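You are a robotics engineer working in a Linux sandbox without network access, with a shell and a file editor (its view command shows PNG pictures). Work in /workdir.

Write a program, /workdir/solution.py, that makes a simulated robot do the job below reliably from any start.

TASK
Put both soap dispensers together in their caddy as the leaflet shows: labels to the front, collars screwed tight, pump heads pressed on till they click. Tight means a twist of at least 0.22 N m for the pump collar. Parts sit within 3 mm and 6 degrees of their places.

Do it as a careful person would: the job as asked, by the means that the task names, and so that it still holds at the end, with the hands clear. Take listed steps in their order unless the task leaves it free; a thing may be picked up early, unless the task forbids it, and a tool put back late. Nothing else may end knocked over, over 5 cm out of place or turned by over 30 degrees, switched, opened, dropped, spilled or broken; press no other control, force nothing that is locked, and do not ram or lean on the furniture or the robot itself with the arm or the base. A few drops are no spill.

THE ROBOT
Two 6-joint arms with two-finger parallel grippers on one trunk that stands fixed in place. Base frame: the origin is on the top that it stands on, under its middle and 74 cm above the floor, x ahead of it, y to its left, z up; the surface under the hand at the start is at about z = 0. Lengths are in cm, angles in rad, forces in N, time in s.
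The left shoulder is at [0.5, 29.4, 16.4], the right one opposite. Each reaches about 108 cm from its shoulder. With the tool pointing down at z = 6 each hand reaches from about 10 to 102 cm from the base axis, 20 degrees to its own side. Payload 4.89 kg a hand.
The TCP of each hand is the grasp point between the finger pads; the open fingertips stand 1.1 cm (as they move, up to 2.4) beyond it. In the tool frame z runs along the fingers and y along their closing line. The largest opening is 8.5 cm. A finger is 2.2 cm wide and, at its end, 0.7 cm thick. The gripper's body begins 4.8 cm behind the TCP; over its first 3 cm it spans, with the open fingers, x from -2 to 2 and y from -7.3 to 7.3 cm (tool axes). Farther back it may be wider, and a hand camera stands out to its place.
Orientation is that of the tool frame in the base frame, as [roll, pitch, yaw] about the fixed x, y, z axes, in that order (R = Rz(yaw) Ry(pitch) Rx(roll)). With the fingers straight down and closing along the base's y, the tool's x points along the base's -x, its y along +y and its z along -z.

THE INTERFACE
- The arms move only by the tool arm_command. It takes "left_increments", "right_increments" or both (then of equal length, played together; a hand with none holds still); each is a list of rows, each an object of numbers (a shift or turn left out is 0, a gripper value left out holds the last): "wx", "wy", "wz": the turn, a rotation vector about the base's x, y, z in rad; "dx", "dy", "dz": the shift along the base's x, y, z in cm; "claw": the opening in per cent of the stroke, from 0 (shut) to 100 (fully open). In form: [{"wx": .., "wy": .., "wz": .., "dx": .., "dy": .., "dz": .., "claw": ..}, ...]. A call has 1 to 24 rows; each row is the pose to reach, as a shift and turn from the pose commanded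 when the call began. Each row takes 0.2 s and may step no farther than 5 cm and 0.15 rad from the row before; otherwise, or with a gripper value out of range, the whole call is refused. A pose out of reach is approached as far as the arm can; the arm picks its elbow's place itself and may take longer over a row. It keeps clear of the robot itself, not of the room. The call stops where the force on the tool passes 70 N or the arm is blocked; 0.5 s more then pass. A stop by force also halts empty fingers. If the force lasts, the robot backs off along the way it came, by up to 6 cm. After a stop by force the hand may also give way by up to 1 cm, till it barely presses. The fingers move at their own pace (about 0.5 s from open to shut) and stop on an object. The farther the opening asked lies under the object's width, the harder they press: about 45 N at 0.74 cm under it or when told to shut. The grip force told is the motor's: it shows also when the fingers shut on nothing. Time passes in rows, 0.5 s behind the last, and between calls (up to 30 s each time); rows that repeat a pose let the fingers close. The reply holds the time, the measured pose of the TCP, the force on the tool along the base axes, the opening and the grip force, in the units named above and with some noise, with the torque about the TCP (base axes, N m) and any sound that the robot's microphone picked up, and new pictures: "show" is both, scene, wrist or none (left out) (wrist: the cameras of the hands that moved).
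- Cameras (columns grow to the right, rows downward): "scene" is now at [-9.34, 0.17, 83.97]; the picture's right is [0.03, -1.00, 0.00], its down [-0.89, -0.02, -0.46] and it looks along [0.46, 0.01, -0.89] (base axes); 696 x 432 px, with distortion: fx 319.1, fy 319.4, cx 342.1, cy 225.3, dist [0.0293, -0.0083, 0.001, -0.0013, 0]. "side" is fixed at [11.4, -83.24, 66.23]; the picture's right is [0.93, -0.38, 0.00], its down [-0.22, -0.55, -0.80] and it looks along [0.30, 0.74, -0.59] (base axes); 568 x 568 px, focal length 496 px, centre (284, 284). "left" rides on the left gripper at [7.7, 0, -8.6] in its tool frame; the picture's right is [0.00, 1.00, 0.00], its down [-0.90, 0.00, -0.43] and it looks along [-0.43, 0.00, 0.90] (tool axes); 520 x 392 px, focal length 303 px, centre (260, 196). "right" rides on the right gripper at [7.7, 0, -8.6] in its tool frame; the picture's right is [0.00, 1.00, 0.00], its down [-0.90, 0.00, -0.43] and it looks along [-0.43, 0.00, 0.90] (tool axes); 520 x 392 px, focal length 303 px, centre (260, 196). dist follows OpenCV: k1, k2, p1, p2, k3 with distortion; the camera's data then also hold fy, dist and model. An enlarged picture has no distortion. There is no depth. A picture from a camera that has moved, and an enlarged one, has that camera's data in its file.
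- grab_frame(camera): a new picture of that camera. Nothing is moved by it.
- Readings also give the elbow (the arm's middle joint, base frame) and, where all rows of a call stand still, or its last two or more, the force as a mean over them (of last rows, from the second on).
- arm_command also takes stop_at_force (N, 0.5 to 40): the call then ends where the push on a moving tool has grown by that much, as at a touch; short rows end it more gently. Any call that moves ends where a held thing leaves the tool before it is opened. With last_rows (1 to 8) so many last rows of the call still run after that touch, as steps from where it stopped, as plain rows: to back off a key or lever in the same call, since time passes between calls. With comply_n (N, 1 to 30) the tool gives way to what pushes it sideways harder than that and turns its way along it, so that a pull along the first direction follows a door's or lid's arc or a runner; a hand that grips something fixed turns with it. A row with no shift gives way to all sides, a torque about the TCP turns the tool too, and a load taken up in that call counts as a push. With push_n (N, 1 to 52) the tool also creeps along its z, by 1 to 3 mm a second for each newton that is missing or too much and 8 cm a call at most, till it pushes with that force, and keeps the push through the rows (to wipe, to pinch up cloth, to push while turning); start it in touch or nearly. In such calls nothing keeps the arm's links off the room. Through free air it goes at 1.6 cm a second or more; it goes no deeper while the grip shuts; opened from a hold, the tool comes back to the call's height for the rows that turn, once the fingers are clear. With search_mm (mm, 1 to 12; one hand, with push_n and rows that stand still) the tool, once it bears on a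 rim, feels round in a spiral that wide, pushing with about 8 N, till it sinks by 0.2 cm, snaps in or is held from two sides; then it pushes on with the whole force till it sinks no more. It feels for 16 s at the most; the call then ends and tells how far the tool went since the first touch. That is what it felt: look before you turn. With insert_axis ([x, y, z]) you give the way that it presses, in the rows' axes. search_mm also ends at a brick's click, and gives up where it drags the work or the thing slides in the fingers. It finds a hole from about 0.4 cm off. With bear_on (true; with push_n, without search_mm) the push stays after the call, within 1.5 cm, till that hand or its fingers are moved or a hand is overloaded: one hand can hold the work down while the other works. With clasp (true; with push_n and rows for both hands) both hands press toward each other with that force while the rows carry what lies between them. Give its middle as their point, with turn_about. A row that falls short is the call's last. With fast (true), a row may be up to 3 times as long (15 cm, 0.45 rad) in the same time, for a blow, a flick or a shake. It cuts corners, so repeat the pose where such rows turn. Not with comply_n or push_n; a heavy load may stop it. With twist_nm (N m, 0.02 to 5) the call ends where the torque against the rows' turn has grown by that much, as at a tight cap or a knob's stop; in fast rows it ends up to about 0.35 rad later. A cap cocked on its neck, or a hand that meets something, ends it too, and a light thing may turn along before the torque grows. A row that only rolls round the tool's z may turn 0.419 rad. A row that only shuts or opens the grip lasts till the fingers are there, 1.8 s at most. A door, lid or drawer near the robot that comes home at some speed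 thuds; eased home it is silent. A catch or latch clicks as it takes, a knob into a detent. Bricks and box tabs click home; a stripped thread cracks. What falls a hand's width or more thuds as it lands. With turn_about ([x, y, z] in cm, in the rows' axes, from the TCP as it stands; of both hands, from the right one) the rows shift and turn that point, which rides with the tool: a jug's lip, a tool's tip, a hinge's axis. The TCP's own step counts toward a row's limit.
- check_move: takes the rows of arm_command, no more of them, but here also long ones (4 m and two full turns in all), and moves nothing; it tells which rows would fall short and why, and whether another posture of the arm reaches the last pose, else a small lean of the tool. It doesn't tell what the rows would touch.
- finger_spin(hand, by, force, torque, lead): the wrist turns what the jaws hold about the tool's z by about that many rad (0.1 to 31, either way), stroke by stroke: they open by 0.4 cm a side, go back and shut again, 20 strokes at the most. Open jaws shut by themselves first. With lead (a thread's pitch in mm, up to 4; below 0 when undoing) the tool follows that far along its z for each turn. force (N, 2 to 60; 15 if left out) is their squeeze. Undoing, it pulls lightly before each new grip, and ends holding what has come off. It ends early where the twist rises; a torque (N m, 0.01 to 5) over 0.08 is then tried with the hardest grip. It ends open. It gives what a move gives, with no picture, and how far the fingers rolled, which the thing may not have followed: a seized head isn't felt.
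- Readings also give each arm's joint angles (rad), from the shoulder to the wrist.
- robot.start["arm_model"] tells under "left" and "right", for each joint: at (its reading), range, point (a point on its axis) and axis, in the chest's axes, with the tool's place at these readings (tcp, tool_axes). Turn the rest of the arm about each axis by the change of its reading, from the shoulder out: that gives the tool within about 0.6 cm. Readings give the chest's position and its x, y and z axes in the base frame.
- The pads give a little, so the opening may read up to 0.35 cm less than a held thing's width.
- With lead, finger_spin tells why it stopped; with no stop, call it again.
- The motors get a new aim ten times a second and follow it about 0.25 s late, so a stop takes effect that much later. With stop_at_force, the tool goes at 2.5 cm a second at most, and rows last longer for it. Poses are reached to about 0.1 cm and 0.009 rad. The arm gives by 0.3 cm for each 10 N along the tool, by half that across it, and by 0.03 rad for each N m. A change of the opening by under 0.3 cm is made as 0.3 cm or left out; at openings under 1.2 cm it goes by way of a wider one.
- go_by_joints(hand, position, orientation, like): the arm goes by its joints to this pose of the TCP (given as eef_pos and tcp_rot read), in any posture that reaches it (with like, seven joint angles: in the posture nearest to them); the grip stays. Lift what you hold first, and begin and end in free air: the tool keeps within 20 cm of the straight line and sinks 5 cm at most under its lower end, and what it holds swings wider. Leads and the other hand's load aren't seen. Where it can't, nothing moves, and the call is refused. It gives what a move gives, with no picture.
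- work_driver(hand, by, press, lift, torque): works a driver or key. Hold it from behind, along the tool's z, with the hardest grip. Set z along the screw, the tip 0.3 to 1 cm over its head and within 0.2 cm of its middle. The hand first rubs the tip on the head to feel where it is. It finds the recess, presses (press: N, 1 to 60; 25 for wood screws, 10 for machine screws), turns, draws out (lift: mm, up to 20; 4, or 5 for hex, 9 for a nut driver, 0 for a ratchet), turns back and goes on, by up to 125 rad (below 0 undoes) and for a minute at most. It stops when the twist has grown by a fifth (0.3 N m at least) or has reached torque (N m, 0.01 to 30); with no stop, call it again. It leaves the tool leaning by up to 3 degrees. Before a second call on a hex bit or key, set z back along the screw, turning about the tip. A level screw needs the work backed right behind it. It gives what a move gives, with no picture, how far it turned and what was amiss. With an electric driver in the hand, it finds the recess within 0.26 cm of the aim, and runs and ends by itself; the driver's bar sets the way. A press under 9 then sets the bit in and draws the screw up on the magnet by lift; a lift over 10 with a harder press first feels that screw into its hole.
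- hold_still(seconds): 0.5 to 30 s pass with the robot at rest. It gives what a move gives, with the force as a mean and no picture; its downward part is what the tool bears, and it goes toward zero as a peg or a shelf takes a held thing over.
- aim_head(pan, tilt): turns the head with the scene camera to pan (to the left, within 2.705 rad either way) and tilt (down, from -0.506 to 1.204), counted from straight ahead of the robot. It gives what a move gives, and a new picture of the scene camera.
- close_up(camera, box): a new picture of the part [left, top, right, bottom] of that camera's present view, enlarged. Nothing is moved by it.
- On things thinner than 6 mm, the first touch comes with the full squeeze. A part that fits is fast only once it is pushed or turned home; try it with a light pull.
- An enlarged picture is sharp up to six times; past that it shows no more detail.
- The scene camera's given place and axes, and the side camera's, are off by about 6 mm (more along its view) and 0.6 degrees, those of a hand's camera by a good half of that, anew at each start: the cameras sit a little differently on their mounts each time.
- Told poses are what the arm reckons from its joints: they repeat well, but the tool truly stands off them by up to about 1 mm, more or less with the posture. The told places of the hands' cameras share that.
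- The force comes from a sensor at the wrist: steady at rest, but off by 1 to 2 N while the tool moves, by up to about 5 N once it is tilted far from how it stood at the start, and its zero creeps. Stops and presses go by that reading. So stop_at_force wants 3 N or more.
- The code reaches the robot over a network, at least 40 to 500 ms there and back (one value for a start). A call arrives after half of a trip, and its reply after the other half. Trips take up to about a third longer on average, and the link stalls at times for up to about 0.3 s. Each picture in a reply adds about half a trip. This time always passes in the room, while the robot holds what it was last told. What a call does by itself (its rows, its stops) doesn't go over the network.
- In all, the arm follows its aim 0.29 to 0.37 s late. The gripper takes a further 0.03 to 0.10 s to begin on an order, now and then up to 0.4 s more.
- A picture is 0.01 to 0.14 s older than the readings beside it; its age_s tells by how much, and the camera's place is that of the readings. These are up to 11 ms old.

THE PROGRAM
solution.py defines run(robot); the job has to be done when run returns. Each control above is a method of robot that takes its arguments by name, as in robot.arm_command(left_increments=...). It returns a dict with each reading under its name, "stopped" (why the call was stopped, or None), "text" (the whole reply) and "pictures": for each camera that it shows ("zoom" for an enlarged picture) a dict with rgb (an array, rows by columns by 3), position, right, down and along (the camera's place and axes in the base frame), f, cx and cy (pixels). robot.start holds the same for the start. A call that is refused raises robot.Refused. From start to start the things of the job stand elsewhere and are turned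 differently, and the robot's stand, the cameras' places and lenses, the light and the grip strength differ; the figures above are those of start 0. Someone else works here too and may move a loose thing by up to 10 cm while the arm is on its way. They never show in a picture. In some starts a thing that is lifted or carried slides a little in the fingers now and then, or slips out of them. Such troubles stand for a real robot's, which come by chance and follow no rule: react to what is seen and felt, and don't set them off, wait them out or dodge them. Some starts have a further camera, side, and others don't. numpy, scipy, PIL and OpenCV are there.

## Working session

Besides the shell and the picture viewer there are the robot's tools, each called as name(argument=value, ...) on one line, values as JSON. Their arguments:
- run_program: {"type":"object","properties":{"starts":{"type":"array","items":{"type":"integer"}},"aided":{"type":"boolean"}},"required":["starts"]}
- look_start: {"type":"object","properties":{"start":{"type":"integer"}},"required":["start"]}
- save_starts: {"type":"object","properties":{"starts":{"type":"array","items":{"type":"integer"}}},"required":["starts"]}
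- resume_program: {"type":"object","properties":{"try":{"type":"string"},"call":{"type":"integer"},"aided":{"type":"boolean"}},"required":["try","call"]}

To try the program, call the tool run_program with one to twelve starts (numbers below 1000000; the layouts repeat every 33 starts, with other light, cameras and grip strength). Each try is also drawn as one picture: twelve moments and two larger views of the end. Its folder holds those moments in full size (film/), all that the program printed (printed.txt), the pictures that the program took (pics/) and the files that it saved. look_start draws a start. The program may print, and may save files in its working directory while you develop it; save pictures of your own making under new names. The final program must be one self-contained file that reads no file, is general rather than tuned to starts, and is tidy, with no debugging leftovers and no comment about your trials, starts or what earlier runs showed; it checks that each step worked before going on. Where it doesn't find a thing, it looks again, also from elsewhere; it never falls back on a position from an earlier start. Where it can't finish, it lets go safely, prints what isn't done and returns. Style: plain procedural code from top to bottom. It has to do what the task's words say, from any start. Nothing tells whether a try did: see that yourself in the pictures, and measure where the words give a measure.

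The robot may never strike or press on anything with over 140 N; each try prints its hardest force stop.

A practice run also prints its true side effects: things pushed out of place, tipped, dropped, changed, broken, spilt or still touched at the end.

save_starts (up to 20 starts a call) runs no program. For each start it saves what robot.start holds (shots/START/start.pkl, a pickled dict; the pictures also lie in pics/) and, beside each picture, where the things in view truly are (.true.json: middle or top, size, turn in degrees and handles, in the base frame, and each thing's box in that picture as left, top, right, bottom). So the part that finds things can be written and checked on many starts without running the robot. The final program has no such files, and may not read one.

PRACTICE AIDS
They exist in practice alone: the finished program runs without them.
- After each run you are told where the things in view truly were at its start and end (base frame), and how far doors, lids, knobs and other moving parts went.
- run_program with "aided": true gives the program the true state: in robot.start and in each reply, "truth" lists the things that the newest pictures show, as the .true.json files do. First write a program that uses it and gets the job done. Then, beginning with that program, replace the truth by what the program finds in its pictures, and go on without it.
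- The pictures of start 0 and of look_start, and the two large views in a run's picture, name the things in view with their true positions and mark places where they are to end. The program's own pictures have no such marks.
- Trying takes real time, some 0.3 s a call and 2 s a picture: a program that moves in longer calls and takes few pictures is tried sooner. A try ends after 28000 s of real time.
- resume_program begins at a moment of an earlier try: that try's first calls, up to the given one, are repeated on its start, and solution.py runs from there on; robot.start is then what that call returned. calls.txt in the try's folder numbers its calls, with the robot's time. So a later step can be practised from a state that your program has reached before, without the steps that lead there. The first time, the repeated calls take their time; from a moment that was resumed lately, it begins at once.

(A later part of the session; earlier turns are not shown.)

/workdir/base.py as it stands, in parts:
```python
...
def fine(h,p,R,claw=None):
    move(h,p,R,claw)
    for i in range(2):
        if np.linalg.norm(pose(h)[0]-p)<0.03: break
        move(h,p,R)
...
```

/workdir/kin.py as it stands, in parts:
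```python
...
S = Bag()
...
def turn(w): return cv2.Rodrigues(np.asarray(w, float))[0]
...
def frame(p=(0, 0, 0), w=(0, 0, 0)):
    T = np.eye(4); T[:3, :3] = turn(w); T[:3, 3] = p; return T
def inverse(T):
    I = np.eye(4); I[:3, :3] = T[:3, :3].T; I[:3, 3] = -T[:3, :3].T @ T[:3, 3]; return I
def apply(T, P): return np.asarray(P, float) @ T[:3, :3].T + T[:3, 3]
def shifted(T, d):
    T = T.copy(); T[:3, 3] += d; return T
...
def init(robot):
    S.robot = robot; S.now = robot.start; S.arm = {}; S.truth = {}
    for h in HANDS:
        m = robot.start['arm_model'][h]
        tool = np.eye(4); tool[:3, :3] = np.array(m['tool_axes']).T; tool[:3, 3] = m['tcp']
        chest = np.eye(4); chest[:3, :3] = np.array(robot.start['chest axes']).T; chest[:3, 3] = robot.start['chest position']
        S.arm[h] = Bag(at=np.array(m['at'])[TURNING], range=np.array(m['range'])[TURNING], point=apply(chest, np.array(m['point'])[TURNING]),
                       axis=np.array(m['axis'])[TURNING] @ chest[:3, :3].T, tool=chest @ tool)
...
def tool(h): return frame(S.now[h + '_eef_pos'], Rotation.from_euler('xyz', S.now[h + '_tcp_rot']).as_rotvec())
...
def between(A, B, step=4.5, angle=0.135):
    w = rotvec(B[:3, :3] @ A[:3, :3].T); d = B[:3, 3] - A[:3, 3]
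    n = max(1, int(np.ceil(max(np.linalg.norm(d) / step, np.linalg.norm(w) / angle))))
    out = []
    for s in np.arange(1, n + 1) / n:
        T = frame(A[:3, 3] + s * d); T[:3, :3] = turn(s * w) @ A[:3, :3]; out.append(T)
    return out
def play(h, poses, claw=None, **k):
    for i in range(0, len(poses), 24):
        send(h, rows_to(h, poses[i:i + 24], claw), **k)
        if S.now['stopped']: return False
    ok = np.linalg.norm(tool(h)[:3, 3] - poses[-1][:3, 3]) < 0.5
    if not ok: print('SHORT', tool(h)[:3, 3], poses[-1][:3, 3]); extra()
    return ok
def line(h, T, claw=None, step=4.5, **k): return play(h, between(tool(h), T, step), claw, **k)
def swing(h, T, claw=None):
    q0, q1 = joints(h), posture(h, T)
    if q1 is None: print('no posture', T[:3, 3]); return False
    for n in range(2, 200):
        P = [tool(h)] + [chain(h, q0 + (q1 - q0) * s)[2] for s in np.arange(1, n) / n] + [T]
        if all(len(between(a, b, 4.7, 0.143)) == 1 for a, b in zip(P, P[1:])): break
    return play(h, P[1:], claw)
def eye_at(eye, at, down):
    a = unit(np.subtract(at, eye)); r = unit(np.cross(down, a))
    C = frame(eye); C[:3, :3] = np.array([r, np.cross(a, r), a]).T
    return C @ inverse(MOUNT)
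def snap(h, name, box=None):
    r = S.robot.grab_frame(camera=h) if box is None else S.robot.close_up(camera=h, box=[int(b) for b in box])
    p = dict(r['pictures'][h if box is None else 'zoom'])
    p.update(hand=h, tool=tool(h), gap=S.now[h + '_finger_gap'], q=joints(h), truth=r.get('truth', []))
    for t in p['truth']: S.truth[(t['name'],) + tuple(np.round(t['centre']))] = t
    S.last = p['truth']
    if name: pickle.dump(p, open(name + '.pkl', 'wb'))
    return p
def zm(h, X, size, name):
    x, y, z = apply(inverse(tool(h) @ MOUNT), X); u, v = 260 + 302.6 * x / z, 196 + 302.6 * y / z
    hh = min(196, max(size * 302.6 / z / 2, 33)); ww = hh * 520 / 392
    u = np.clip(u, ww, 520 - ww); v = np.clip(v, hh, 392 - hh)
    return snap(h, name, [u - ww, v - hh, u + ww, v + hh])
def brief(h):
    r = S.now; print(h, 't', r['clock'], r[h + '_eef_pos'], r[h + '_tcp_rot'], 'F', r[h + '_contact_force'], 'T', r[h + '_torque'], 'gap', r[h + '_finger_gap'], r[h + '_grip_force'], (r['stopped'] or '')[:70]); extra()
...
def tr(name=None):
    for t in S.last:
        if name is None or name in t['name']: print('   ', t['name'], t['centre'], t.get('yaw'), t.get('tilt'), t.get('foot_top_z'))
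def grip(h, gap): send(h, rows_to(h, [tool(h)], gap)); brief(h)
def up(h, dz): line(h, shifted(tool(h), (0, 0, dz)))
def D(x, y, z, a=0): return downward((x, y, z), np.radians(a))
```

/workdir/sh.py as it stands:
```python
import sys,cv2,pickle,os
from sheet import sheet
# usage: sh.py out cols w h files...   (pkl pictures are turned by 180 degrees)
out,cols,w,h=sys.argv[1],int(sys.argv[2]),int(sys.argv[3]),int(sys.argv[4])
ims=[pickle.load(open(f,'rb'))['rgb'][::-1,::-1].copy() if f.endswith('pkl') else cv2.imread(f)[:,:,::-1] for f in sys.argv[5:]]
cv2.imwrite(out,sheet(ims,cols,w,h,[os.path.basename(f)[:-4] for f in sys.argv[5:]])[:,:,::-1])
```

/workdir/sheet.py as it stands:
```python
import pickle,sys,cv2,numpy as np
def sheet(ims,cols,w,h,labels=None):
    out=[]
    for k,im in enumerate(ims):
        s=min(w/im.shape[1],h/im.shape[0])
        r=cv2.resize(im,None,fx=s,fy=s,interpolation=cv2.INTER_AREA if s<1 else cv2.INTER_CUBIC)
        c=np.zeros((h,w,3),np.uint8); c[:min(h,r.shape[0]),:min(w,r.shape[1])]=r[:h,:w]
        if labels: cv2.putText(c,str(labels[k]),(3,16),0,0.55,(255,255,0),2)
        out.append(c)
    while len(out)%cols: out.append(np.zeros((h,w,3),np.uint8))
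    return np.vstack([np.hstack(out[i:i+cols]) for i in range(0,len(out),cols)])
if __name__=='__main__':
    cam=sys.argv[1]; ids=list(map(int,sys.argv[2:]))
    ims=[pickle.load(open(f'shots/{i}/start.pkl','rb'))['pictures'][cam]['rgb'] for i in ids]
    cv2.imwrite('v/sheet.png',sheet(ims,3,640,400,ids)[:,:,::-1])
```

```bash
cd /workdir && R=runs/005_start1 && python sh.py v/a.png 4 480 362 $R/c1.pkl $R/c1_caddy.pkl $R/c1_dish.pkl $R/c1_neck.pkl $R/c1_seal.pkl $R/c1_sleeve.pkl $R/c2.pkl $R/c2_caddy.pkl $R/c4.pkl $R/c4_collar.pkl $R/c4_head.pkl $R/c4_insert.pkl $R/c5.pkl $R/c5_head.pkl $R/c5_insert.pkl $R/c6_sleeve.pkl; python sh.py v/b.png 3 520 392 runs/010_start1/*.pkl; cat runs/010_start1/printed.txt | cut -c1-260 | tail -70
```

```text
   | ['left hand out of reach, approached as far as the arm can: row 1 (row 1: joint 6 at its end (1 is at the shoulder); short by 0.2 cm and 0.122 rad)', 'stops so far: 1']
    stem sleeve [20.1, -2.7, 0.6] 57.0 0 [0.0, 1.2]
    stem sleeve [33.0, -2.4, 0.6] -60.0 0 [0.0, 1.2]
left t 271.9 [32.89, 4.17, 17.5] [-3.11, 0.002, -0.59] F [-0.1, -0.2, 1.5] T [0.05, 0.02, 0.01] gap 0.92 0.1 stopped in row 6 (left hand): the force on the tool changed by as much
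   | ['stops so far: 1']
    stem sleeve [20.1, -2.7, 0.6] 57.0 0 [0.0, 1.2]
    stem sleeve [33.0, -2.4, 0.6] -60.0 0 [0.0, 1.2]
left t 273.5 [32.9, 4.15, 17.59] [-3.11, 0.002, -0.597] F [-0.6, -1.2, 2.7] T [0.07, -0.03, 0.01] gap 2.6 0.0 
    stem sleeve [20.1, -2.7, 0.6] 57.0 0 [0.0, 1.2]
    stem sleeve [33.0, -2.4, 0.6] -60.0 0 [0.0, 1.2]
SHORT [32.85  4.06 23.46] [36.0, -10.5, 24]
   | ['left hand out of reach, approached as far as the arm can: row 1 (row 1: joint 6 at its end (1 is at the shoulder); short by 0.7 cm and 0.122 rad)', 'stops so far: 1']
SHORT [32.85  3.95 23.46] [36.0, -10.5, 4.25]
   | ['left hand out of reach, approached as far as the arm can: row 1 (row 1: joint 6 at its end (1 is at the shoulder); short by 1.2 cm and 0.122 rad)', 'stops so far: 1']
SHORT [32.82  3.8  23.37] [36.0, -10.5, 4.25]
   | ['left hand out of reach, approached as far as the arm can: row 1 (row 1: joint 6 at its end (1 is at the shoulder); short by 1.2 cm and 0.122 rad)', 'stops so far: 1']
SHORT [32.74  3.72 23.28] [36.0, -10.5, 4.25]
   | ['left hand out of reach, approached as far as the arm can: row 1 (row 1: joint 6 at its end (1 is at the shoulder); short by 1.2 cm and 0.122 rad)', 'stops so far: 1']
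left t 281.0 [32.74, 3.72, 23.28] [-3.103, 0.004, -0.607] F [0.8, -0.3, 0.0] T [0.04, 0.13, 0.01] gap 0.0 22.3 
    pump head [34.6, -10.5, 2.1] -90.0 0 [1.0, 3.2]
    pump head [34.6, -19.5, 2.1] -90.0 0 [1.0, 3.2]
SHORT [32.7   3.63 23.27] [36.0, -10.5, 24]
   | ['left hand out of reach, approached as far as the arm can: row 1 (row 1: joint 6 at its end (1 is at the shoulder); short by 0.7 cm and 0.122 rad)', 'stops so far: 1']
SHORT [32.63  3.51 23.27] [34.05  5.38 24.  ]
   | ['left hand out of reach, approached as far as the arm can: row 1 (row 1: joint 6 at its end (1 is at the shoulder); short by 0.2 cm and 0.122 rad)', 'stops so far: 1']
SHORT [32.58  3.46 23.26] [34.05  5.38 19.6 ]
   | ['left hand out of reach, approached as far as the arm can: row 1 (row 1: joint 6 at its end (1 is at the shoulder); short by 0.3 cm and 0.122 rad)', 'stops so far: 1']
SHORT [32.58  3.46 23.26] [34.05  5.38 19.6 ]
   | ['left hand out of reach, approached as far as the arm can: row 1 (row 1: joint 6 at its end (1 is at the shoulder); short by 0.3 cm and 0.122 rad)', 'stops so far: 1']
SHORT [32.49  3.27 23.23] [34.05  5.38 19.6 ]
   | ['left hand out of reach, approached as far as the arm can: row 1 (row 1: joint 6 at its end (1 is at the shoulder); short by 0.3 cm and 0.14 rad)', 'stops so far: 1']
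    pump head [34.6, -10.5, 2.1] -90.0 0 [1.0, 3.2]
    pump head [34.6, -19.5, 2.1] -90.0 0 [1.0, 3.2]
left t 290.1 [32.44, 3.31, 20.25] [-3.084, -0.004, -0.625] F [0.1, 0.1, -0.3] T [-0.01, 0.01, 0.0] gap 0.0 21.9 
   | ['stops so far: 1']
    pump head [34.6, -10.5, 2.1] -90.0 0 [1.0, 3.2]
    pump head [34.6, -19.5, 2.1] -90.0 0 [1.0, 3.2]
left t 291.3 [32.45, 3.31, 20.14] [-3.084, -0.004, -0.625] F [-0.2, 0.0, 0.3] T [0.01, -0.02, 0.01] gap 0.0 21.9 
   | ['stops so far: 1']
left t 292.4 [32.46, 3.3, 19.97] [-3.084, -0.004, -0.625] F [-0.2, -0.5, 0.6] T [0.05, -0.01, 0.01] gap 0.0 22.0 
   | ['stops so far: 1']
left t 293.4 [32.47, 3.29, 19.85] [-3.084, -0.004, -0.625] F [-0.1, -0.3, 0.9] T [0.03, -0.01, 0.01] gap 0.0 22.0 
   | ['stops so far: 1']
left t 294.4 [32.44, 3.3, 19.67] [-3.084, -0.004, -0.625] F [0.6, -0.9, 0.6] T [0.12, 0.11, 0.01] gap 0.0 22.4 
   | ['stops so far: 1']
left t 295.5 [32.47, 3.3, 19.55] [-3.084, -0.004, -0.625] F [0.7, -0.1, 0.5] T [0.01, 0.12, 0.02] gap 0.0 22.1 
   | ['stops so far: 1']
left t 296.5 [32.47, 3.3, 19.37] [-3.084, -0.004, -0.625] F [0.7, -0.5, 1.1] T [0.06, 0.13, 0.02] gap 0.0 21.9 
   | ['stops so far: 1']
left t 297.6 [32.46, 3.31, 19.26] [-3.084, -0.004, -0.625] F [1.0, -0.5, 0.8] T [0.05, 0.16, 0.02] gap 0.0 22.0 
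   | ['stops so far: 1']
    pump head [34.6, -10.5, 2.1] -90.0 0 [1.0, 3.2]
    pump head [34.6, -19.5, 2.1] -90.0 0 [1.0, 3.2]
left t 299.1 [32.46, 3.31, 19.26] [-3.084, -0.004, -0.625] F [1.1, -0.6, 0.7] T [0.08, 0.18, 0.03] gap 4.0 0.1 
    soap caddy [34.0, 10.0, 1.8] -90.0 0 [0.0, 3.6]
    hand soap bottle [34.0, 14.6, 6.5] -90.0 0 [0.8, 12.1]
    neck seal [43.2, 38.1, 0.9] 110.0 44 [-0.6, 2.5]
    pump insert [33.9, 5.4, 9.0] -89.0 0 [2.3, 15.7]
    stem sleeve [20.1, -2.7, 0.6] 57.0 0 [0.0, 1.2]
    dish soap bottle [34.0, 5.4, 6.5] -90.0 0 [0.8, 12.1]
    neck seal [33.9, 5.4, 11.9] 179.0 0 [11.5, 12.3]
    pump insert [43.5, -19.5, 8.1] -90.0 0 [1.4, 14.8]
    stem sleeve [33.0, -2.4, 0.6] -60.0 0 [0.0, 1.2]
    pump collar [34.0, 5.4, 11.8] 74.0 0 [10.8, 12.8]
    pump head [34.6, -10.5, 2.1] -90.0 0 [1.0, 3.2]
    pump collar [26.8, -22.2, 2.0] -109.0 0 [1.0, 3.0]
    pump head [34.6, -19.5, 2.1] -90.0 0 [1.0, 3.2]
    napkin [37.2, -43.3, 2.7] None None None
    linen basket [37.0, -45.5, 3.3] -90.0 0 [0.0, 6.5]
    pump board [36.0, -15.0, 5.7] -90.0 0 [0.0, 11.4]
```

View /workdir/v/a.png

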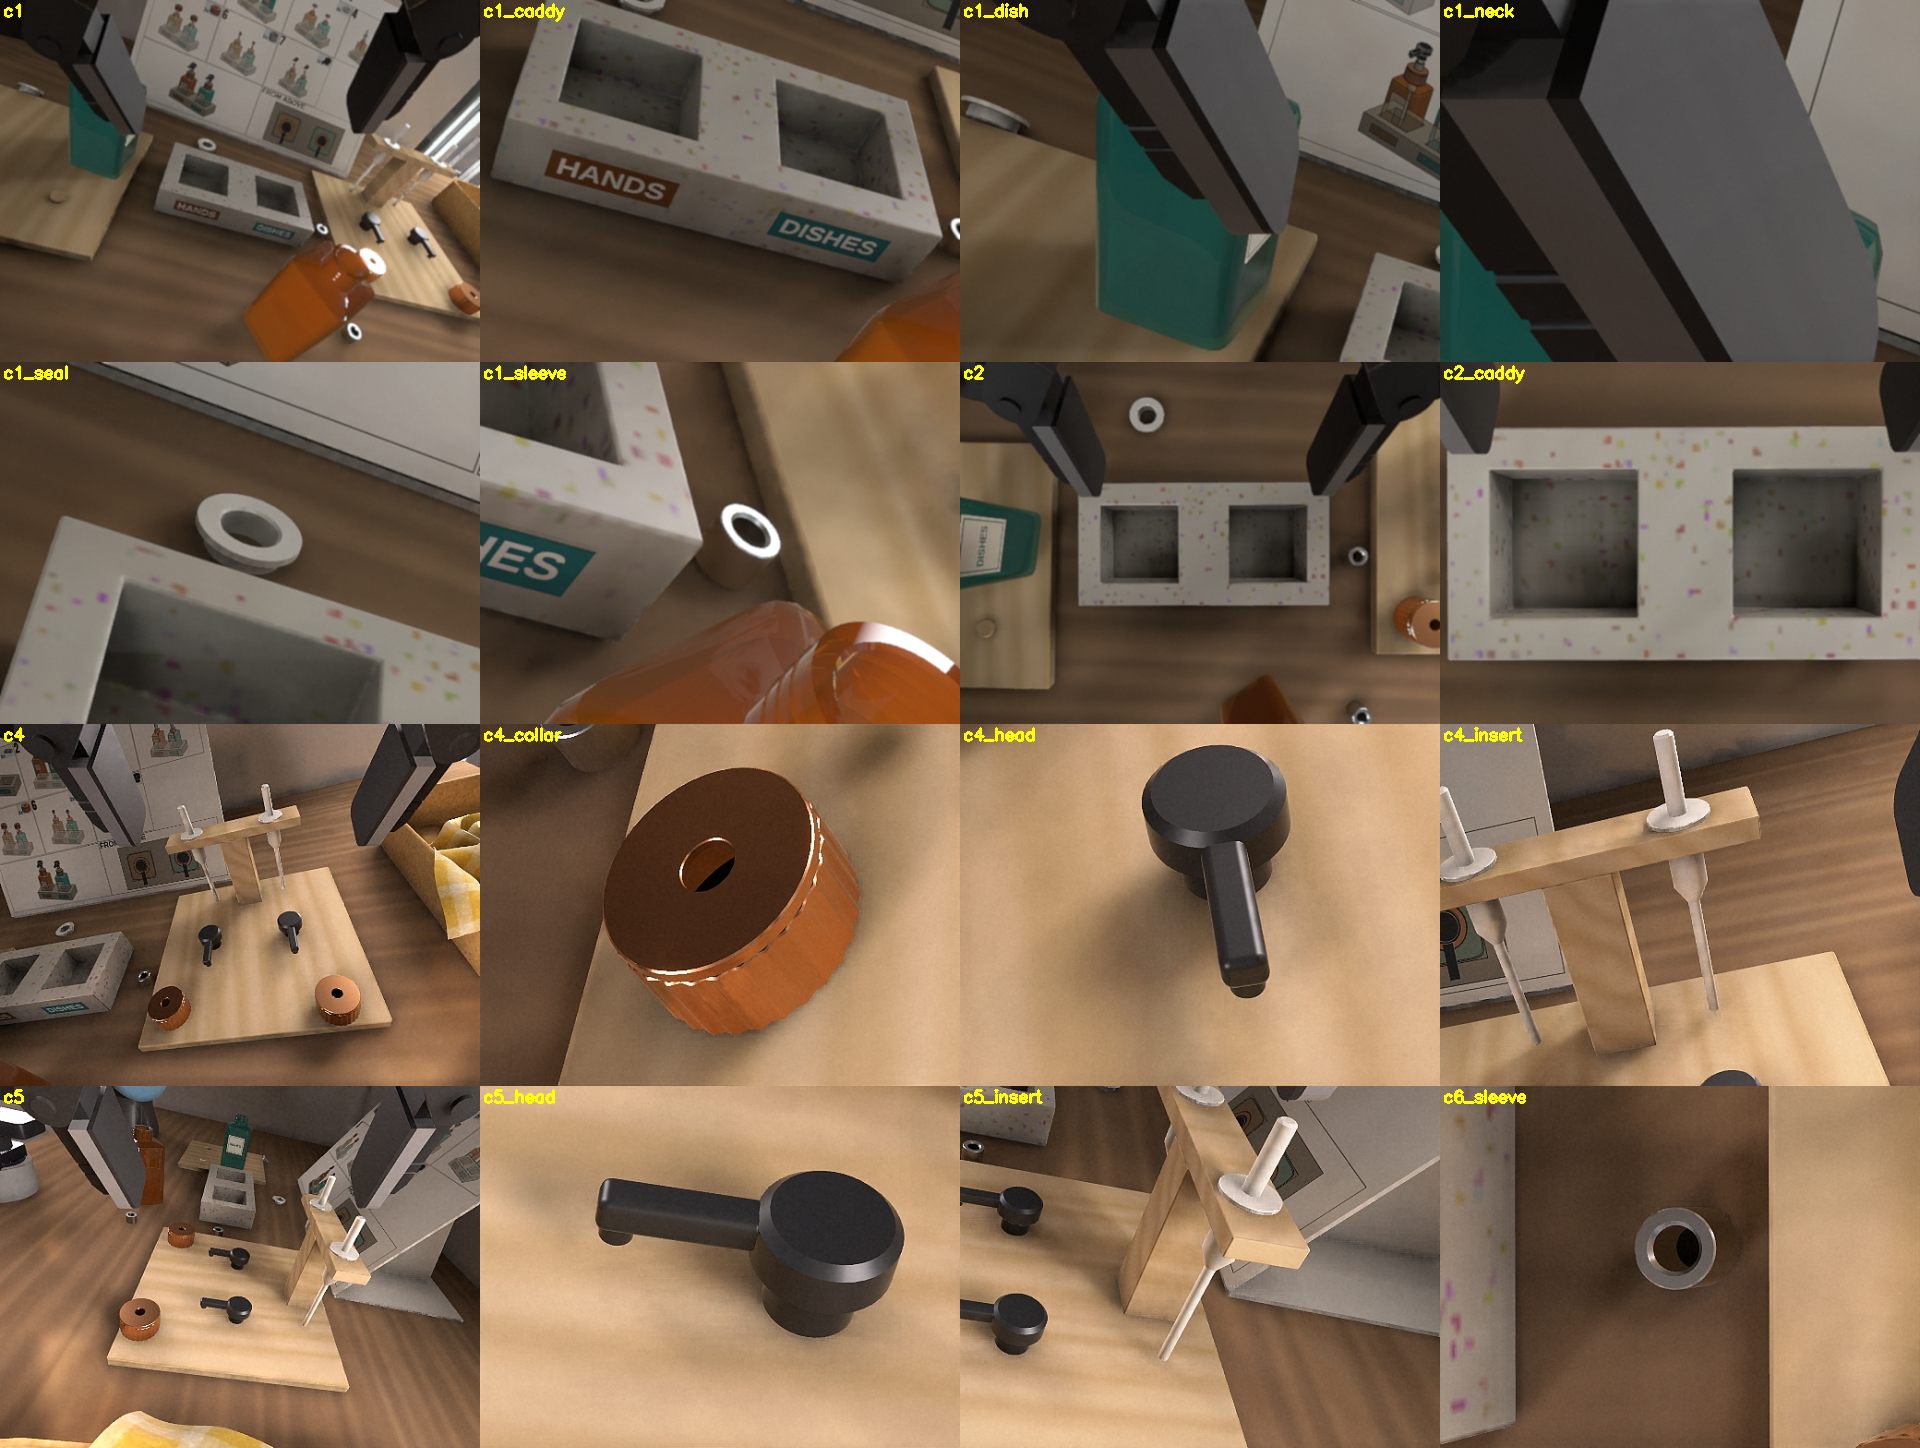

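```bash
cd /workdir && sed -n '105,135p' runs/010_start1/calls.txt; head -30 runs/010_start1/printed.txt | cut -c1-300
```

```text
105 145.0 s arm_command
106 146.0 s arm_command
107 147.1 s arm_command
108 147.2 s close_up
109 149.5 s arm_command
110 149.6 s close_up
111 171.1 s finger_spin
112 172.3 s hold_still
113 173.8 s arm_command
114 176.1 s arm_command
115 177.3 s arm_command
116 178.3 s arm_command
117 179.3 s arm_command
118 247.5 s finger_spin
119 247.7 s close_up
120 249.1 s arm_command
121 250.7 s arm_command
122 251.7 s arm_command
123 252.8 s arm_command
124 254.0 s arm_command
125 255.3 s arm_command
126 255.4 s close_up
127 257.2 s arm_command
128 258.6 s arm_command
129 258.8 s close_up
130 259.9 s arm_command
131 261.0 s arm_command
132 262.0 s arm_command
133 263.0 s arm_command
134 264.3 s arm_command
135 264.5 s close_up
left t 173.8 [34.05, 5.39, 16.27] [3.141, 0.002, 2.96] F [-0.1, 0.0, 0.9] T [-0.02, 0.01, 0.0] gap 4.52 0.1 
left t 247.5 [33.92, 5.38, 13.61] [3.142, 0.004, -0.162] F [0.5, -0.1, -0.2] T [0.0, 0.09, 0.0] gap 5.36 0.1 
   | ['stops so far: 1', 'fingers rolled: 19.024', 'strokes: 7']
    pump collar [34.0, 5.4, 11.8] 72.0 0 [10.8, 12.8]
    pump collar [26.8, -22.2, 2.0] -109.0 0 [1.0, 3.0]
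    soap caddy [34.0, 10.0, 1.8] -90.0 0 [0.0, 3.6]
    hand soap bottle [34.0, 14.6, 6.5] -90.0 0 [0.8, 12.1]
    dish soap bottle [34.0, 5.4, 6.5] -92.0 0 [0.8, 12.1]
left t 249.1 [33.92, 5.38, 13.61] [3.142, 0.004, -0.162] F [0.3, 0.0, -0.1] T [-0.01, 0.04, 0.0] gap 4.56 0.1 
left t 254.0 [33.81, 5.14, 13.6] [-3.138, 0.004, -0.548] F [1.3, 0.3, 0.7] T [0.03, 0.13, 0.01] gap 3.56 28.9 
left t 255.3 [33.73, 5.04, 13.62] [-3.126, 0.002, -0.555] F [3.3, 1.8, 1.4] T [0.24, -0.08, 0.1] gap 3.56 28.7 
   | ['left hand out of reach, approached as far as the arm can: row 2 (row 2: joint 6 at its end (1 is at the shoulder); short by 0.2 cm and 0.052 rad)', 'stops so far: 1']
    pump collar [33.9, 5.0, 11.9] 73.0 2 [10.8, 13.0]
    pump collar [26.8, -22.2, 2.0] -109.0 0 [1.0, 3.0]
    soap caddy [34.0, 10.0, 1.8] -90.0 0 [0.0, 3.6]
    hand soap bottle [34.0, 14.6, 6.5] -90.0 0 [0.8, 12.1]
    dish soap bottle [33.9, 5.2, 6.6] -91.0 2 [0.8, 12.3]
left t 257.2 [33.75, 5.04, 13.61] [-3.126, 0.004, -0.557] F [0.6, -0.5, 0.2] T [0.08, 0.1, 0.0] gap 4.56 0.1 
SHORT [33.62  4.86 19.56] [20.1, -2.7, 22]
   | ['left hand out of reach, approached as far as the arm can: row 1 (row 1: joint 6 at its end (1 is at the shoulder); short by 0.7 cm and 0.14 rad)', 'stops so far: 1']
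SHORT [33.47  4.74 19.47] [20.1, -2.7, 2.7]
   | ['left hand out of reach, approached as far as the arm can: row 1 (row 1: joint 6 at its end (1 is at the shoulder); short by 1.1 cm and 0.14 rad)', 'stops so far: 1']
SHORT [33.44  4.68 19.47] [20.1, -2.7, 2.7]
   | ['left hand out of reach, approached as far as the arm can: row 1 (row 1: joint 6 at its end (1 is at the shoulder); short by 1.1 cm and 0.14 rad)', 'stops so far: 1']
SHORT [33.27  4.56 19.38] [20.1, -2.7, 2.7]
   | ['left hand out of reach, approached as far as the arm can: row 1 (row 1: joint 6 at its end (1 is at the shoulder); short by 1.1 cm and 0.14 rad)', 'stops so far: 1']
left t 264.3 [33.27, 4.56, 19.38] [-3.126, 0.0, -0.574] F [0.5, -0.3, 0.4] T [0.02, 0.09, 0.0] gap 0.92 0.1 
    stem sleeve [20.1, -2.7, 0.6] 57.0 0 [0.0, 1.2]
    stem sleeve [33.0, -2.4, 0.6] -60.0 0 [0.0, 1.2]
SHORT [33.13  4.49 19.38] [20.1, -2.7, 22]
```

```bash
cd /workdir && cat > e8.py <<'EOF'
def down(h,d,f=4,step=0.4):
    play(h,between(tool(h),shifted(tool(h),(0,0,-d)),step),stop_at_force=f); brief(h)
def run(robot):
    st=pickle.load(open('/workdir/shots/1/start.pkl','rb'))
    init(Bag(start=st)); S.robot=robot; h='left'
    S.now=robot.hold_still(seconds=0.5)
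    x0,y0=34.0,5.39
    up(h,8); swing(h,D(x0,y0,20,30)); line(h,D(x0,y0,13.7,30),4.6); grip(h,0)
    for k in range(3):
        T=tool(h)
        play(h,[T@frame(w=(0,0,0.02*(i+1))) for i in range(12)],twist_nm=0.27); brief(h)
        S.now=robot.hold_still(seconds=1); brief(h)
        zm(h,(x0,y0,12),6,None);tr('collar');tr('caddy');tr('dish')
        if abs(S.now[h+'_torque'][2])>0.24: break
    grip(h,4.6); up(h,7); zm(h,(x0,y0,13),6,'d_done');tr('collar');tr('caddy');tr('dish');tr('insert')
    x,y=20.1,-2.7
    swing(h,D(x,y,22),3); line(h,D(x,y,2.7)); grip(h,0.9); zm(h,[x,y,0.8],4,'e_grip'); tr('sleeve')
    up(h,20); swing(h,D(x0,y0,22)); line(h,D(x0,y0,19)); zm(h,(x0,y0,16),6,'e_over');tr('sleeve')
    down(h,4,f=4); zm(h,(x0,y0,14),5,'e_touch');tr('sleeve')
    grip(h,2.6); up(h,7); zm(h,(x0,y0,14),5,'e_done');tr('sleeve')
    x,y=35.95,-10.5
    swing(h,D(x,y,24),4); line(h,D(x,y,4.25)); grip(h,0); zm(h,[x-1,y,3],7,'f_grip'); tr('head')
    up(h,20); swing(h,D(x0,y0,24)); line(h,D(x0,y0,19.6)); zm(h,(x0,y0,17),7,'f_over');tr('head')
    down(h,3,f=4,step=0.25); zm(h,(x0,y0,16),5,'f_touch');tr('head')
    for i in range(10):
        line(h,shifted(tool(h),(0,0,-0.15))); brief(h); zm(h,(x0,y0,16),5,None);tr('head');
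        if S.now[h+'_contact_force'][2]>38: break
    zm(h,(x0,y0,16),5,'f_push');tr('head');tr('insert')
    grip(h,4); up(h,8); zm(h,(x0,y0,15),7,'f_done');tr('head');tr('insert');tr('sleeve')
    line(h,D(32,12,32,0))
    swing('right',eye_at((32,-22,37),(32,12,37),(0,0,1)))
    for g in (8.5,5.4,3.4,1.4):
        grip(h,g); p=snap('right',f'g_y{g}'); p['other']=tool(h); pickle.dump(p,open(f'g_y{g}.pkl','wb'))
    swing(h,D(32,12,32,90))
    for g in (8.5,5.4,3.4,1.4):
        grip(h,g); p=snap('right',f'g_x{g}'); p['other']=tool(h); pickle.dump(p,open(f'g_x{g}.pkl','wb'))
EOF
cat kin.py e8.py > solution.py
```

```text
(no output)
```

resume_program(try="010_start1", call=119, aided=true)

```text
start 1: the program ran to its end; ended at 339 s after 84 calls; force stops 0; side effects: none; picture: runs/012_start1/film.png
truly, at the start (base frame, cm): soap caddy middle [34.0, 10.0, 1.8], turned -90.0 degrees; hand soap bottle middle [19.6, 5.2, 5.7], turned -55.0 degrees; neck seal middle [43.2, 38.1, 0.9], turned 110.0 degrees; pump insert middle [43.5, -10.5, 8.1], turned -90.0 degrees; stem sleeve middle [20.1, -2.7, 0.6], turned 57.0 degrees; dish soap bottle middle [34.3, 25.9, 6.7], turned -7.0 degrees; neck seal middle [44.6, 14.6, 0.4], turned 87.0 degrees; pump insert middle [43.5, -19.5, 8.1], turned -90.0 degrees; stem sleeve middle [33.0, -2.4, 0.6], turned -60.0 degrees; pump collar middle [28.0, -7.0, 2.0], turned -90.0 degrees; pump head middle [34.6, -10.5, 2.1], turned -90.0 degrees; pump collar middle [26.8, -22.2, 2.0], turned -109.0 degrees; pump head middle [34.6, -19.5, 2.1], turned -90.0 degrees; leaflet middle [59.8, 8.0, 13.3], turned -93.0 degrees; bottle board middle [32.4, 32.3, 0.7], turned -91.0 degrees; pump board middle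 [36.0, -15.0, 5.7], turned -90.0 degrees
truly, at the end (base frame, cm): soap caddy middle [34.0, 10.0, 1.8], turned -90.0 degrees; hand soap bottle middle [34.0, 14.6, 6.5], turned -90.0 degrees; neck seal middle [43.2, 38.1, 0.9], turned 110.0 degrees; pump insert middle [34.0, 5.3, 9.0], turned -91.0 degrees; stem sleeve middle [34.0, 5.3, 13.4], turned 57.0 degrees; dish soap bottle middle [34.1, 5.3, 6.5], turned -91.0 degrees; neck seal middle [34.0, 5.4, 11.9], turned 177.0 degrees; pump insert middle [43.5, -19.5, 8.1], turned -90.0 degrees; stem sleeve middle [33.0, -2.4, 0.6], turned -60.0 degrees; pump collar middle [34.1, 5.3, 11.8], turned 68.0 degrees; pump head middle [32.7, 5.3, 15.7], turned -90.0 degrees; pump collar middle [26.8, -22.2, 2.0], turned -109.0 degrees; pump head middle [34.6, -19.5, 2.1], turned -90.0 degrees; leaflet middle [59.8, 8.0, 13.3], turned -93.0 degrees; bottle board middle [32.4, 32.3, 0.7], turned -91.0 degrees; pump board middle [36.0, -15.0, 5.7], turned -90.0 degrees
4.6, -19.5, 2.1] -90.0 0 [1.0, 3.2]
left t 311.0 [34.0, 5.32, 18.25] [-3.14, 0.002, 3.14] F [-2.4, 1.2, 15.1] T [0.1, 0.17, 0.01] gap 2.6 28.9 
    pump head [32.7, 5.3, 16.0] -90.0 0 [14.8, 17.1]
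    pump head [34.6, -19.5, 2.1] -90.0 0 [1.0, 3.2]
left t 312.4 [33.98, 5.32, 17.85] [-3.14, 0.002, 3.14] F [-1.4, 0.9, 11.1] T [0.09, 0.15, 0.0] gap 2.6 29.2 
   | ['heard: snap']
    pump head [32.7, 5.3, 15.7] -90.0 0 [14.6, 16.8]
    pump head [34.6, -19.5, 2.1] -90.0 0 [1.0, 3.2]
left t 313.7 [34.02, 5.33, 17.84] [-3.138, 0.002, 3.14] F [-2.2, -0.5, 13.0] T [0.02, 0.19, 0.01] gap 2.6 28.6 
    pump head [32.8, 5.3, 15.7] -90.0 0 [14.6, 16.8]
    pump head [34.6, -19.5, 2.1] -90.0 0 [1.0, 3.2]
left t 315.0 [33.96, 5.32, 17.82] [-3.138, 0.003, 3.14] F [-2.4, 0.4, 15.5] T [0.06, 0.1, 0.0] gap 2.6 28.4 
    pump head [32.7, 5.3, 15.7] -90.0 0 [14.5, 16.8]
    pump head [34.6, -19.5, 2.1] -90.0 0 [1.0, 3.2]
    pump head [32.7, 5.3, 15.7] -90.0 0 [14.5, 16.8]
    pump head [34.6, -19.5, 2.1] -90.0 0 [1.0, 3.2]
    pump insert [34.0, 5.3, 9.0] -91.0 0 [2.3, 15.7]
    pump insert [43.5, -19.5, 8.1] -90.0 0 [1.4, 14.8]
left t 317.2 [33.95, 5.32, 17.81] [-3.14, 0.0, 3.14] F [0.9, -0.4, 1.2] T [0.06, 0.14, 0.01] gap 4.04 0.1 
SHORT [33.98  5.4  25.2 ] [33.95  5.32 25.81]
    pump head [32.7, 5.3, 15.7] -90.0 0 [14.5, 16.8]
    pump head [34.6, -19.5, 2.1] -90.0 0 [1.0, 3.2]
    pump insert [34.0, 5.3, 9.0] -91.0 0 [2.3, 15.7]
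    pump insert [43.5, -19.5, 8.1] -90.0 0 [1.4, 14.8]
    stem sleeve [34.0, 5.3, 13.4] 57.0 0 [12.8, 14.0]
    stem sleeve [33.0, -2.4, 0.6] -60.0 0 [0.0, 1.2]
left t 324.3 [31.99, 11.96, 31.94] [3.142, -0.005, -3.135] F [1.0, -0.6, 0.4] T [0.07, 0.16, 0.0] gap 8.52 0.2 
left t 325.8 [31.99, 11.96, 31.94] [3.142, -0.005, -3.135] F [1.1, -0.8, 0.3] T [0.1, 0.18, 0.0] gap 5.44 0.0 
left t 327.3 [31.99, 11.96, 31.94] [3.142, -0.005, -3.135] F [0.9, -1.0, 0.0] T [0.15, 0.15, 0.0] gap 3.44 0.0 
left t 328.8 [31.99, 11.96, 31.93] [3.142, -0.005, -3.135] F [0.8, -0.7, 0.6] T [0.09, 0.14, 0.0] gap 1.44 0.2 
left t 333.6 [32.02, 11.98, 32.05] [3.138, 0.0, -1.578] F [0.6, -0.1, -0.2] T [0.01, 0.1, -0.01] gap 8.52 0.0 
left t 335.1 [32.02, 11.98, 32.05] [3.138, 0.0, -1.578] F [1.1, -0.9, -0.4] T [0.12, 0.15, -0.02] gap 5.44 0.1 
left t 336.6 [32.02, 11.97, 32.05] [3.138, -0.002, -1.578] F [0.7, -0.7, -0.2] T [0.11, 0.1, -0.01] gap 3.44 0.0 
left t 338.5 [32.01, 11.97, 32.04] [3.138, -0.002, -1.578] F [0.6, -0.5, -0.5] T [0.07, 0.09, -0.01] gap 1.44 0.1
```

```bash
cd /workdir && grep -v -E "27.8, -22|26.8, -22|-19.5|33.0, -2.4" runs/012_start1/printed.txt | cut -c1-220 | head -62; python sh.py v/a.png 4 480 362 runs/012_start1/[def]_*.pkl
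```

```text
left t 260.2 [33.9, 5.39, 13.65] [-3.138, 0.004, -2.62] F [0.9, -0.7, 1.1] T [0.07, 0.09, 0.02] gap 3.52 28.6 
left t 262.7 [33.92, 5.38, 13.65] [-3.14, 0.0, -2.697] F [0.6, -0.5, 0.2] T [0.07, 0.06, 0.01] gap 3.52 29.1 stopped in row 6 (left hand): the torque grew by the amount asked; the
   | ['stopped in row 6 (left hand): the torque grew by the amount asked; the commanded pose is now the measured one']
left t 264.4 [33.91, 5.38, 13.65] [-3.14, 0.0, -2.697] F [0.4, -0.3, 0.0] T [0.05, 0.03, 0.01] gap 3.52 28.5 
    pump collar [34.0, 5.4, 11.8] 68.0 0 [10.8, 12.8]
    soap caddy [34.0, 10.0, 1.8] -90.0 0 [0.0, 3.6]
    dish soap bottle [34.0, 5.4, 6.5] -93.0 0 [0.8, 12.1]
left t 265.9 [33.92, 5.38, 13.64] [-3.14, 0.0, -2.709] F [0.4, 0.0, 0.5] T [0.07, 0.09, 0.0] gap 3.52 28.8 stopped in row 3 (left hand): the torque grew by the amount asked; the
   | ['stopped in row 3 (left hand): the torque grew by the amount asked; the commanded pose is now the measured one']
left t 267.6 [33.92, 5.38, 13.64] [-3.14, 0.0, -2.705] F [0.1, -0.2, 0.0] T [0.09, 0.04, -0.02] gap 3.52 28.6 
    pump collar [34.0, 5.4, 11.8] 68.0 0 [10.8, 12.8]
    soap caddy [34.0, 10.0, 1.8] -90.0 0 [0.0, 3.6]
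    dish soap bottle [34.0, 5.4, 6.5] -91.0 0 [0.8, 12.1]
left t 269.2 [33.93, 5.37, 13.64] [-3.14, 0.0, -2.74] F [0.2, -0.2, 0.9] T [0.04, 0.02, -0.02] gap 3.52 28.8 stopped in row 4 (left hand): the torque grew by the amount asked; the
   | ['stopped in row 4 (left hand): the torque grew by the amount asked; the commanded pose is now the measured one']
left t 270.9 [33.93, 5.37, 13.64] [-3.14, 0.0, -2.735] F [0.5, 0.0, 0.6] T [-0.01, 0.06, -0.02] gap 3.52 29.0 
    pump collar [34.0, 5.4, 11.8] 66.0 0 [10.8, 12.8]
    soap caddy [34.0, 10.0, 1.8] -90.0 0 [0.0, 3.6]
    dish soap bottle [34.0, 5.4, 6.5] -92.0 0 [0.8, 12.1]
left t 272.4 [33.93, 5.37, 13.64] [-3.14, 0.0, -2.735] F [0.2, 0.2, 0.5] T [-0.04, 0.03, 0.01] gap 4.6 0.1 
    pump collar [34.0, 5.4, 11.8] 67.0 0 [10.8, 12.8]
    soap caddy [34.0, 10.0, 1.8] -90.0 0 [0.0, 3.6]
    dish soap bottle [34.0, 5.4, 6.5] -92.0 0 [0.8, 12.1]
    pump insert [34.0, 5.4, 9.0] -92.0 0 [2.3, 15.7]
left t 278.9 [20.11, -2.7, 2.74] [3.14, -0.002, 3.14] F [0.6, -0.6, 0.6] T [0.06, 0.09, 0.01] gap 1.48 17.5 
    stem sleeve [20.0, -2.7, 0.6] 56.0 0 [0.0, 1.2]
    stem sleeve [34.0, 5.4, 16.9] 56.0 1 [16.3, 17.5]
left t 286.8 [34.01, 5.37, 15.5] [-3.136, 0.0, 3.14] F [-0.2, -0.9, 0.6] T [0.11, 0.0, 0.0] gap 1.48 16.9 stopped in row 10 (left hand): the force on the tool changed by as muc
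    stem sleeve [33.9, 5.4, 13.4] 56.0 0 [12.8, 14.0]
left t 288.3 [34.01, 5.37, 15.5] [-3.136, 0.0, 3.14] F [0.1, -0.7, 0.3] T [0.09, 0.02, 0.01] gap 2.6 0.1 
    stem sleeve [33.9, 5.4, 13.4] 56.0 0 [12.8, 14.0]
left t 294.6 [35.92, -10.51, 4.28] [-3.14, 0.002, 3.14] F [0.8, -0.5, 1.0] T [0.07, 0.13, 0.01] gap 2.6 29.3 
    pump head [34.6, -10.5, 2.1] -90.0 0 [1.0, 3.2]
    pump head [32.7, 5.4, 17.4] -90.0 0 [16.3, 18.5]
left t 301.6 [33.97, 5.39, 18.61] [-3.141, 0.002, 3.14] F [0.6, 0.3, -1.7] T [-0.05, 0.09, 0.0] gap 2.6 29.1 stopped in row 6 (left hand): the force on the tool changed by as much
    pump head [32.7, 5.4, 16.5] -90.0 0 [15.4, 17.6]
left t 303.0 [33.97, 5.39, 18.51] [-3.14, 0.002, 3.14] F [0.6, 0.0, -0.6] T [0.0, 0.12, 0.01] gap 2.6 28.8 
    pump head [32.7, 5.4, 16.3] -90.0 0 [15.2, 17.5]
left t 304.2 [33.96, 5.38, 18.51] [-3.14, 0.002, 3.14] F [-0.2, 0.4, 2.9] T [-0.02, 0.08, 0.01] gap 2.6 28.9 
    pump head [32.7, 5.4, 16.3] -90.0 0 [15.2, 17.4]
left t 305.6 [33.97, 5.38, 18.46] [-3.14, 0.002, 3.14] F [-0.8, 0.9, 7.0] T [0.0, 0.12, 0.0] gap 2.6 29.3 
    pump head [32.7, 5.4, 16.3] -90.0 0 [15.2, 17.4]
left t 306.9 [33.98, 5.37, 18.44] [-3.14, 0.002, 3.14] F [-1.0, 1.0, 7.6] T [0.02, 0.12, 0.01] gap 2.6 28.6 
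    pump head [32.7, 5.4, 16.3] -90.0 0 [15.1, 17.4]
left t 308.2 [33.97, 5.35, 18.34] [-3.14, 0.002, 3.14] F [-1.2, 1.6, 11.5] T [0.01, 0.19, 0.01] gap 2.6 28.8 
    pump head [32.7, 5.4, 16.2] -90.0 0 [15.1, 17.3]
left t 309.5 [33.97, 5.33, 18.31] [-3.14, 0.002, 3.14] F [-1.8, 1.9, 12.6] T [0.0, 0.14, 0.01] gap 2.6 28.2 
    pump head [32.7, 5.3, 16.1] -90.0 0 [15.0, 17.3]
left t 311.0 [34.0, 5.32, 18.25] [-3.14, 0.002, 3.14] F [-2.4, 1.2, 15.1] T [0.1, 0.17, 0.01] gap 2.6 28.9 
    pump head [32.7, 5.3, 16.0] -90.0 0 [14.8, 17.1]
left t 312.4 [33.98, 5.32, 17.85] [-3.14, 0.002, 3.14] F [-1.4, 0.9, 11.1] T [0.09, 0.15, 0.0] gap 2.6 29.2 
   | ['heard: snap']
    pump head [32.7, 5.3, 15.7] -90.0 0 [14.6, 16.8]
left t 313.7 [34.02, 5.33, 17.84] [-3.138, 0.002, 3.14] F [-2.2, -0.5, 13.0] T [0.02, 0.19, 0.01] gap 2.6 28.6 
    pump head [32.8, 5.3, 15.7] -90.0 0 [14.6, 16.8]
left t 315.0 [33.96, 5.32, 17.82] [-3.138, 0.003, 3.14] F [-2.4, 0.4, 15.5] T [0.06, 0.1, 0.0] gap 2.6 28.4 
    pump head [32.7, 5.3, 15.7] -90.0 0 [14.5, 16.8]
    pump head [32.7, 5.3, 15.7] -90.0 0 [14.5, 16.8]
    pump insert [34.0, 5.3, 9.0] -91.0 0 [2.3, 15.7]
left t 317.2 [33.95, 5.32, 17.81] [-3.14, 0.0, 3.14] F [0.9, -0.4, 1.2] T [0.06, 0.14, 0.01] gap 4.04 0.1 
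SHORT [33.98  5.4  25.2 ] [33.95  5.32 25.81]
    pump head [32.7, 5.3, 15.7] -90.0 0 [14.5, 16.8]
```

View /workdir/v/a.png

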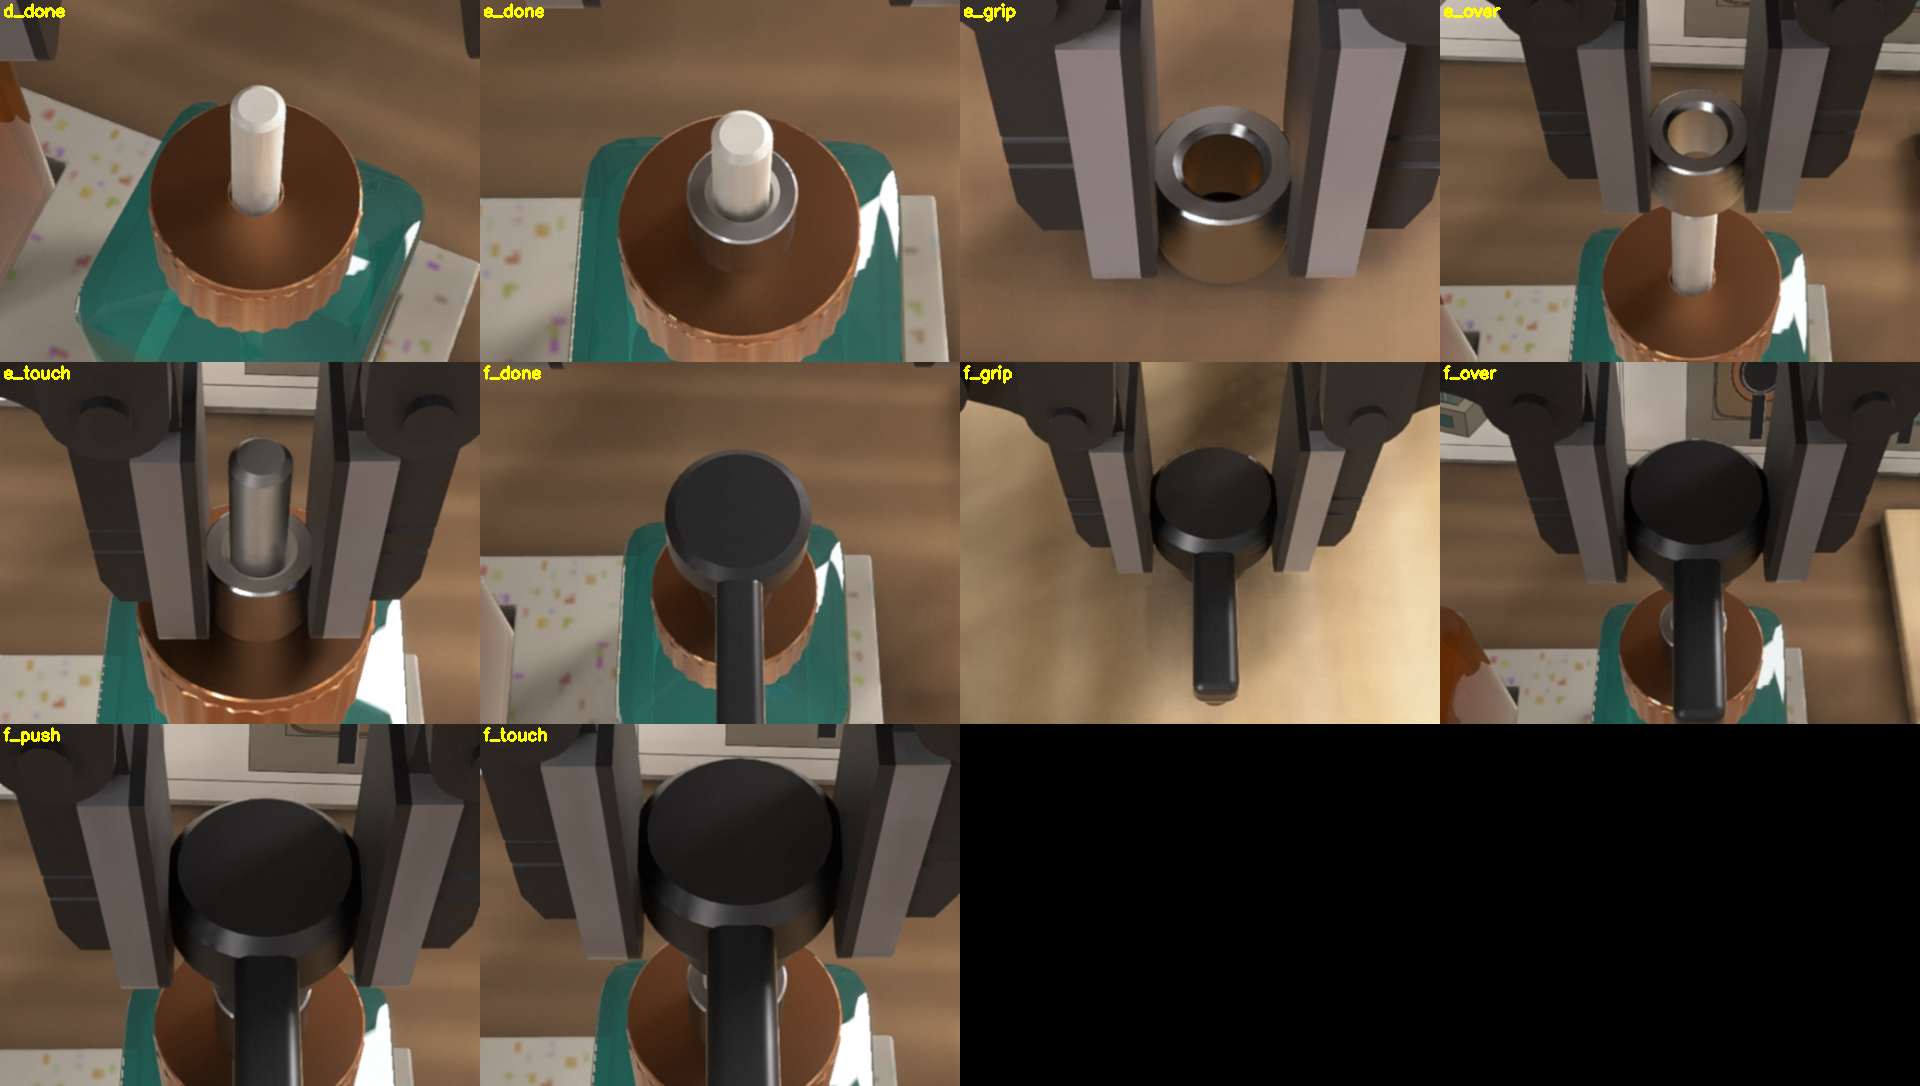

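```bash
cd /workdir
cat > gv.py <<'EOF'
from kin import *
ims=[]
for ax,g in (('y',8.5),('y',3.4),('x',8.5),('x',5.4),('x',3.4),('x',1.4)):
    p=pickle.load(open(f'runs/012_start1/g_{ax}{g}.pkl','rb')); T=p['other']
    s=22; u,v=np.meshgrid(np.arange(-14,14,1/s),np.arange(-27,4,1/s))
    P=np.stack([u,0*u,v],-1) if ax=='y' else np.stack([0*u,u,v],-1)
    W=apply(T,P.reshape(-1,3))-np.array(p['position']); z=W@p['along']
    U=(p['cx']+p['f']*(W@p['right'])/z).reshape(u.shape).astype('f4')-.5; V=(p['cy']+p['f']*(W@p['down'])/z).reshape(u.shape).astype('f4')-.5
    im=cv2.remap((255*(p['rgb']/255.)**0.55).astype('u1'),U,V,cv2.INTER_CUBIC)
    for k in range(-14,14,2):
        cv2.line(im,(int((k+14)*s),0),(int((k+14)*s),999),(0,255,0) if k else (255,0,0),1) if k%4==0 else None; cv2.putText(im,str(k),(int((k+14)*s),12),0,.4,(255,255,0))
    for k in range(-26,4,2):
        cv2.line(im,(0,int((k+27)*s)),(999,int((k+27)*s)),(0,255,0) if k else (255,0,0),1) if k%4==0 else None; cv2.putText(im,str(k),(0,int((k+27)*s)),0,.4,(255,255,0))
    ims.append(im)
cv2.imwrite('v/a.png',np.vstack([np.hstack(ims[:3]),np.hstack(ims[3:])])[:,:,::-1])
print(apply(inverse(T),p['position']))
EOF
python gv.py
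```

```text
[34.04912074 -0.21749104 -4.93272487]
```

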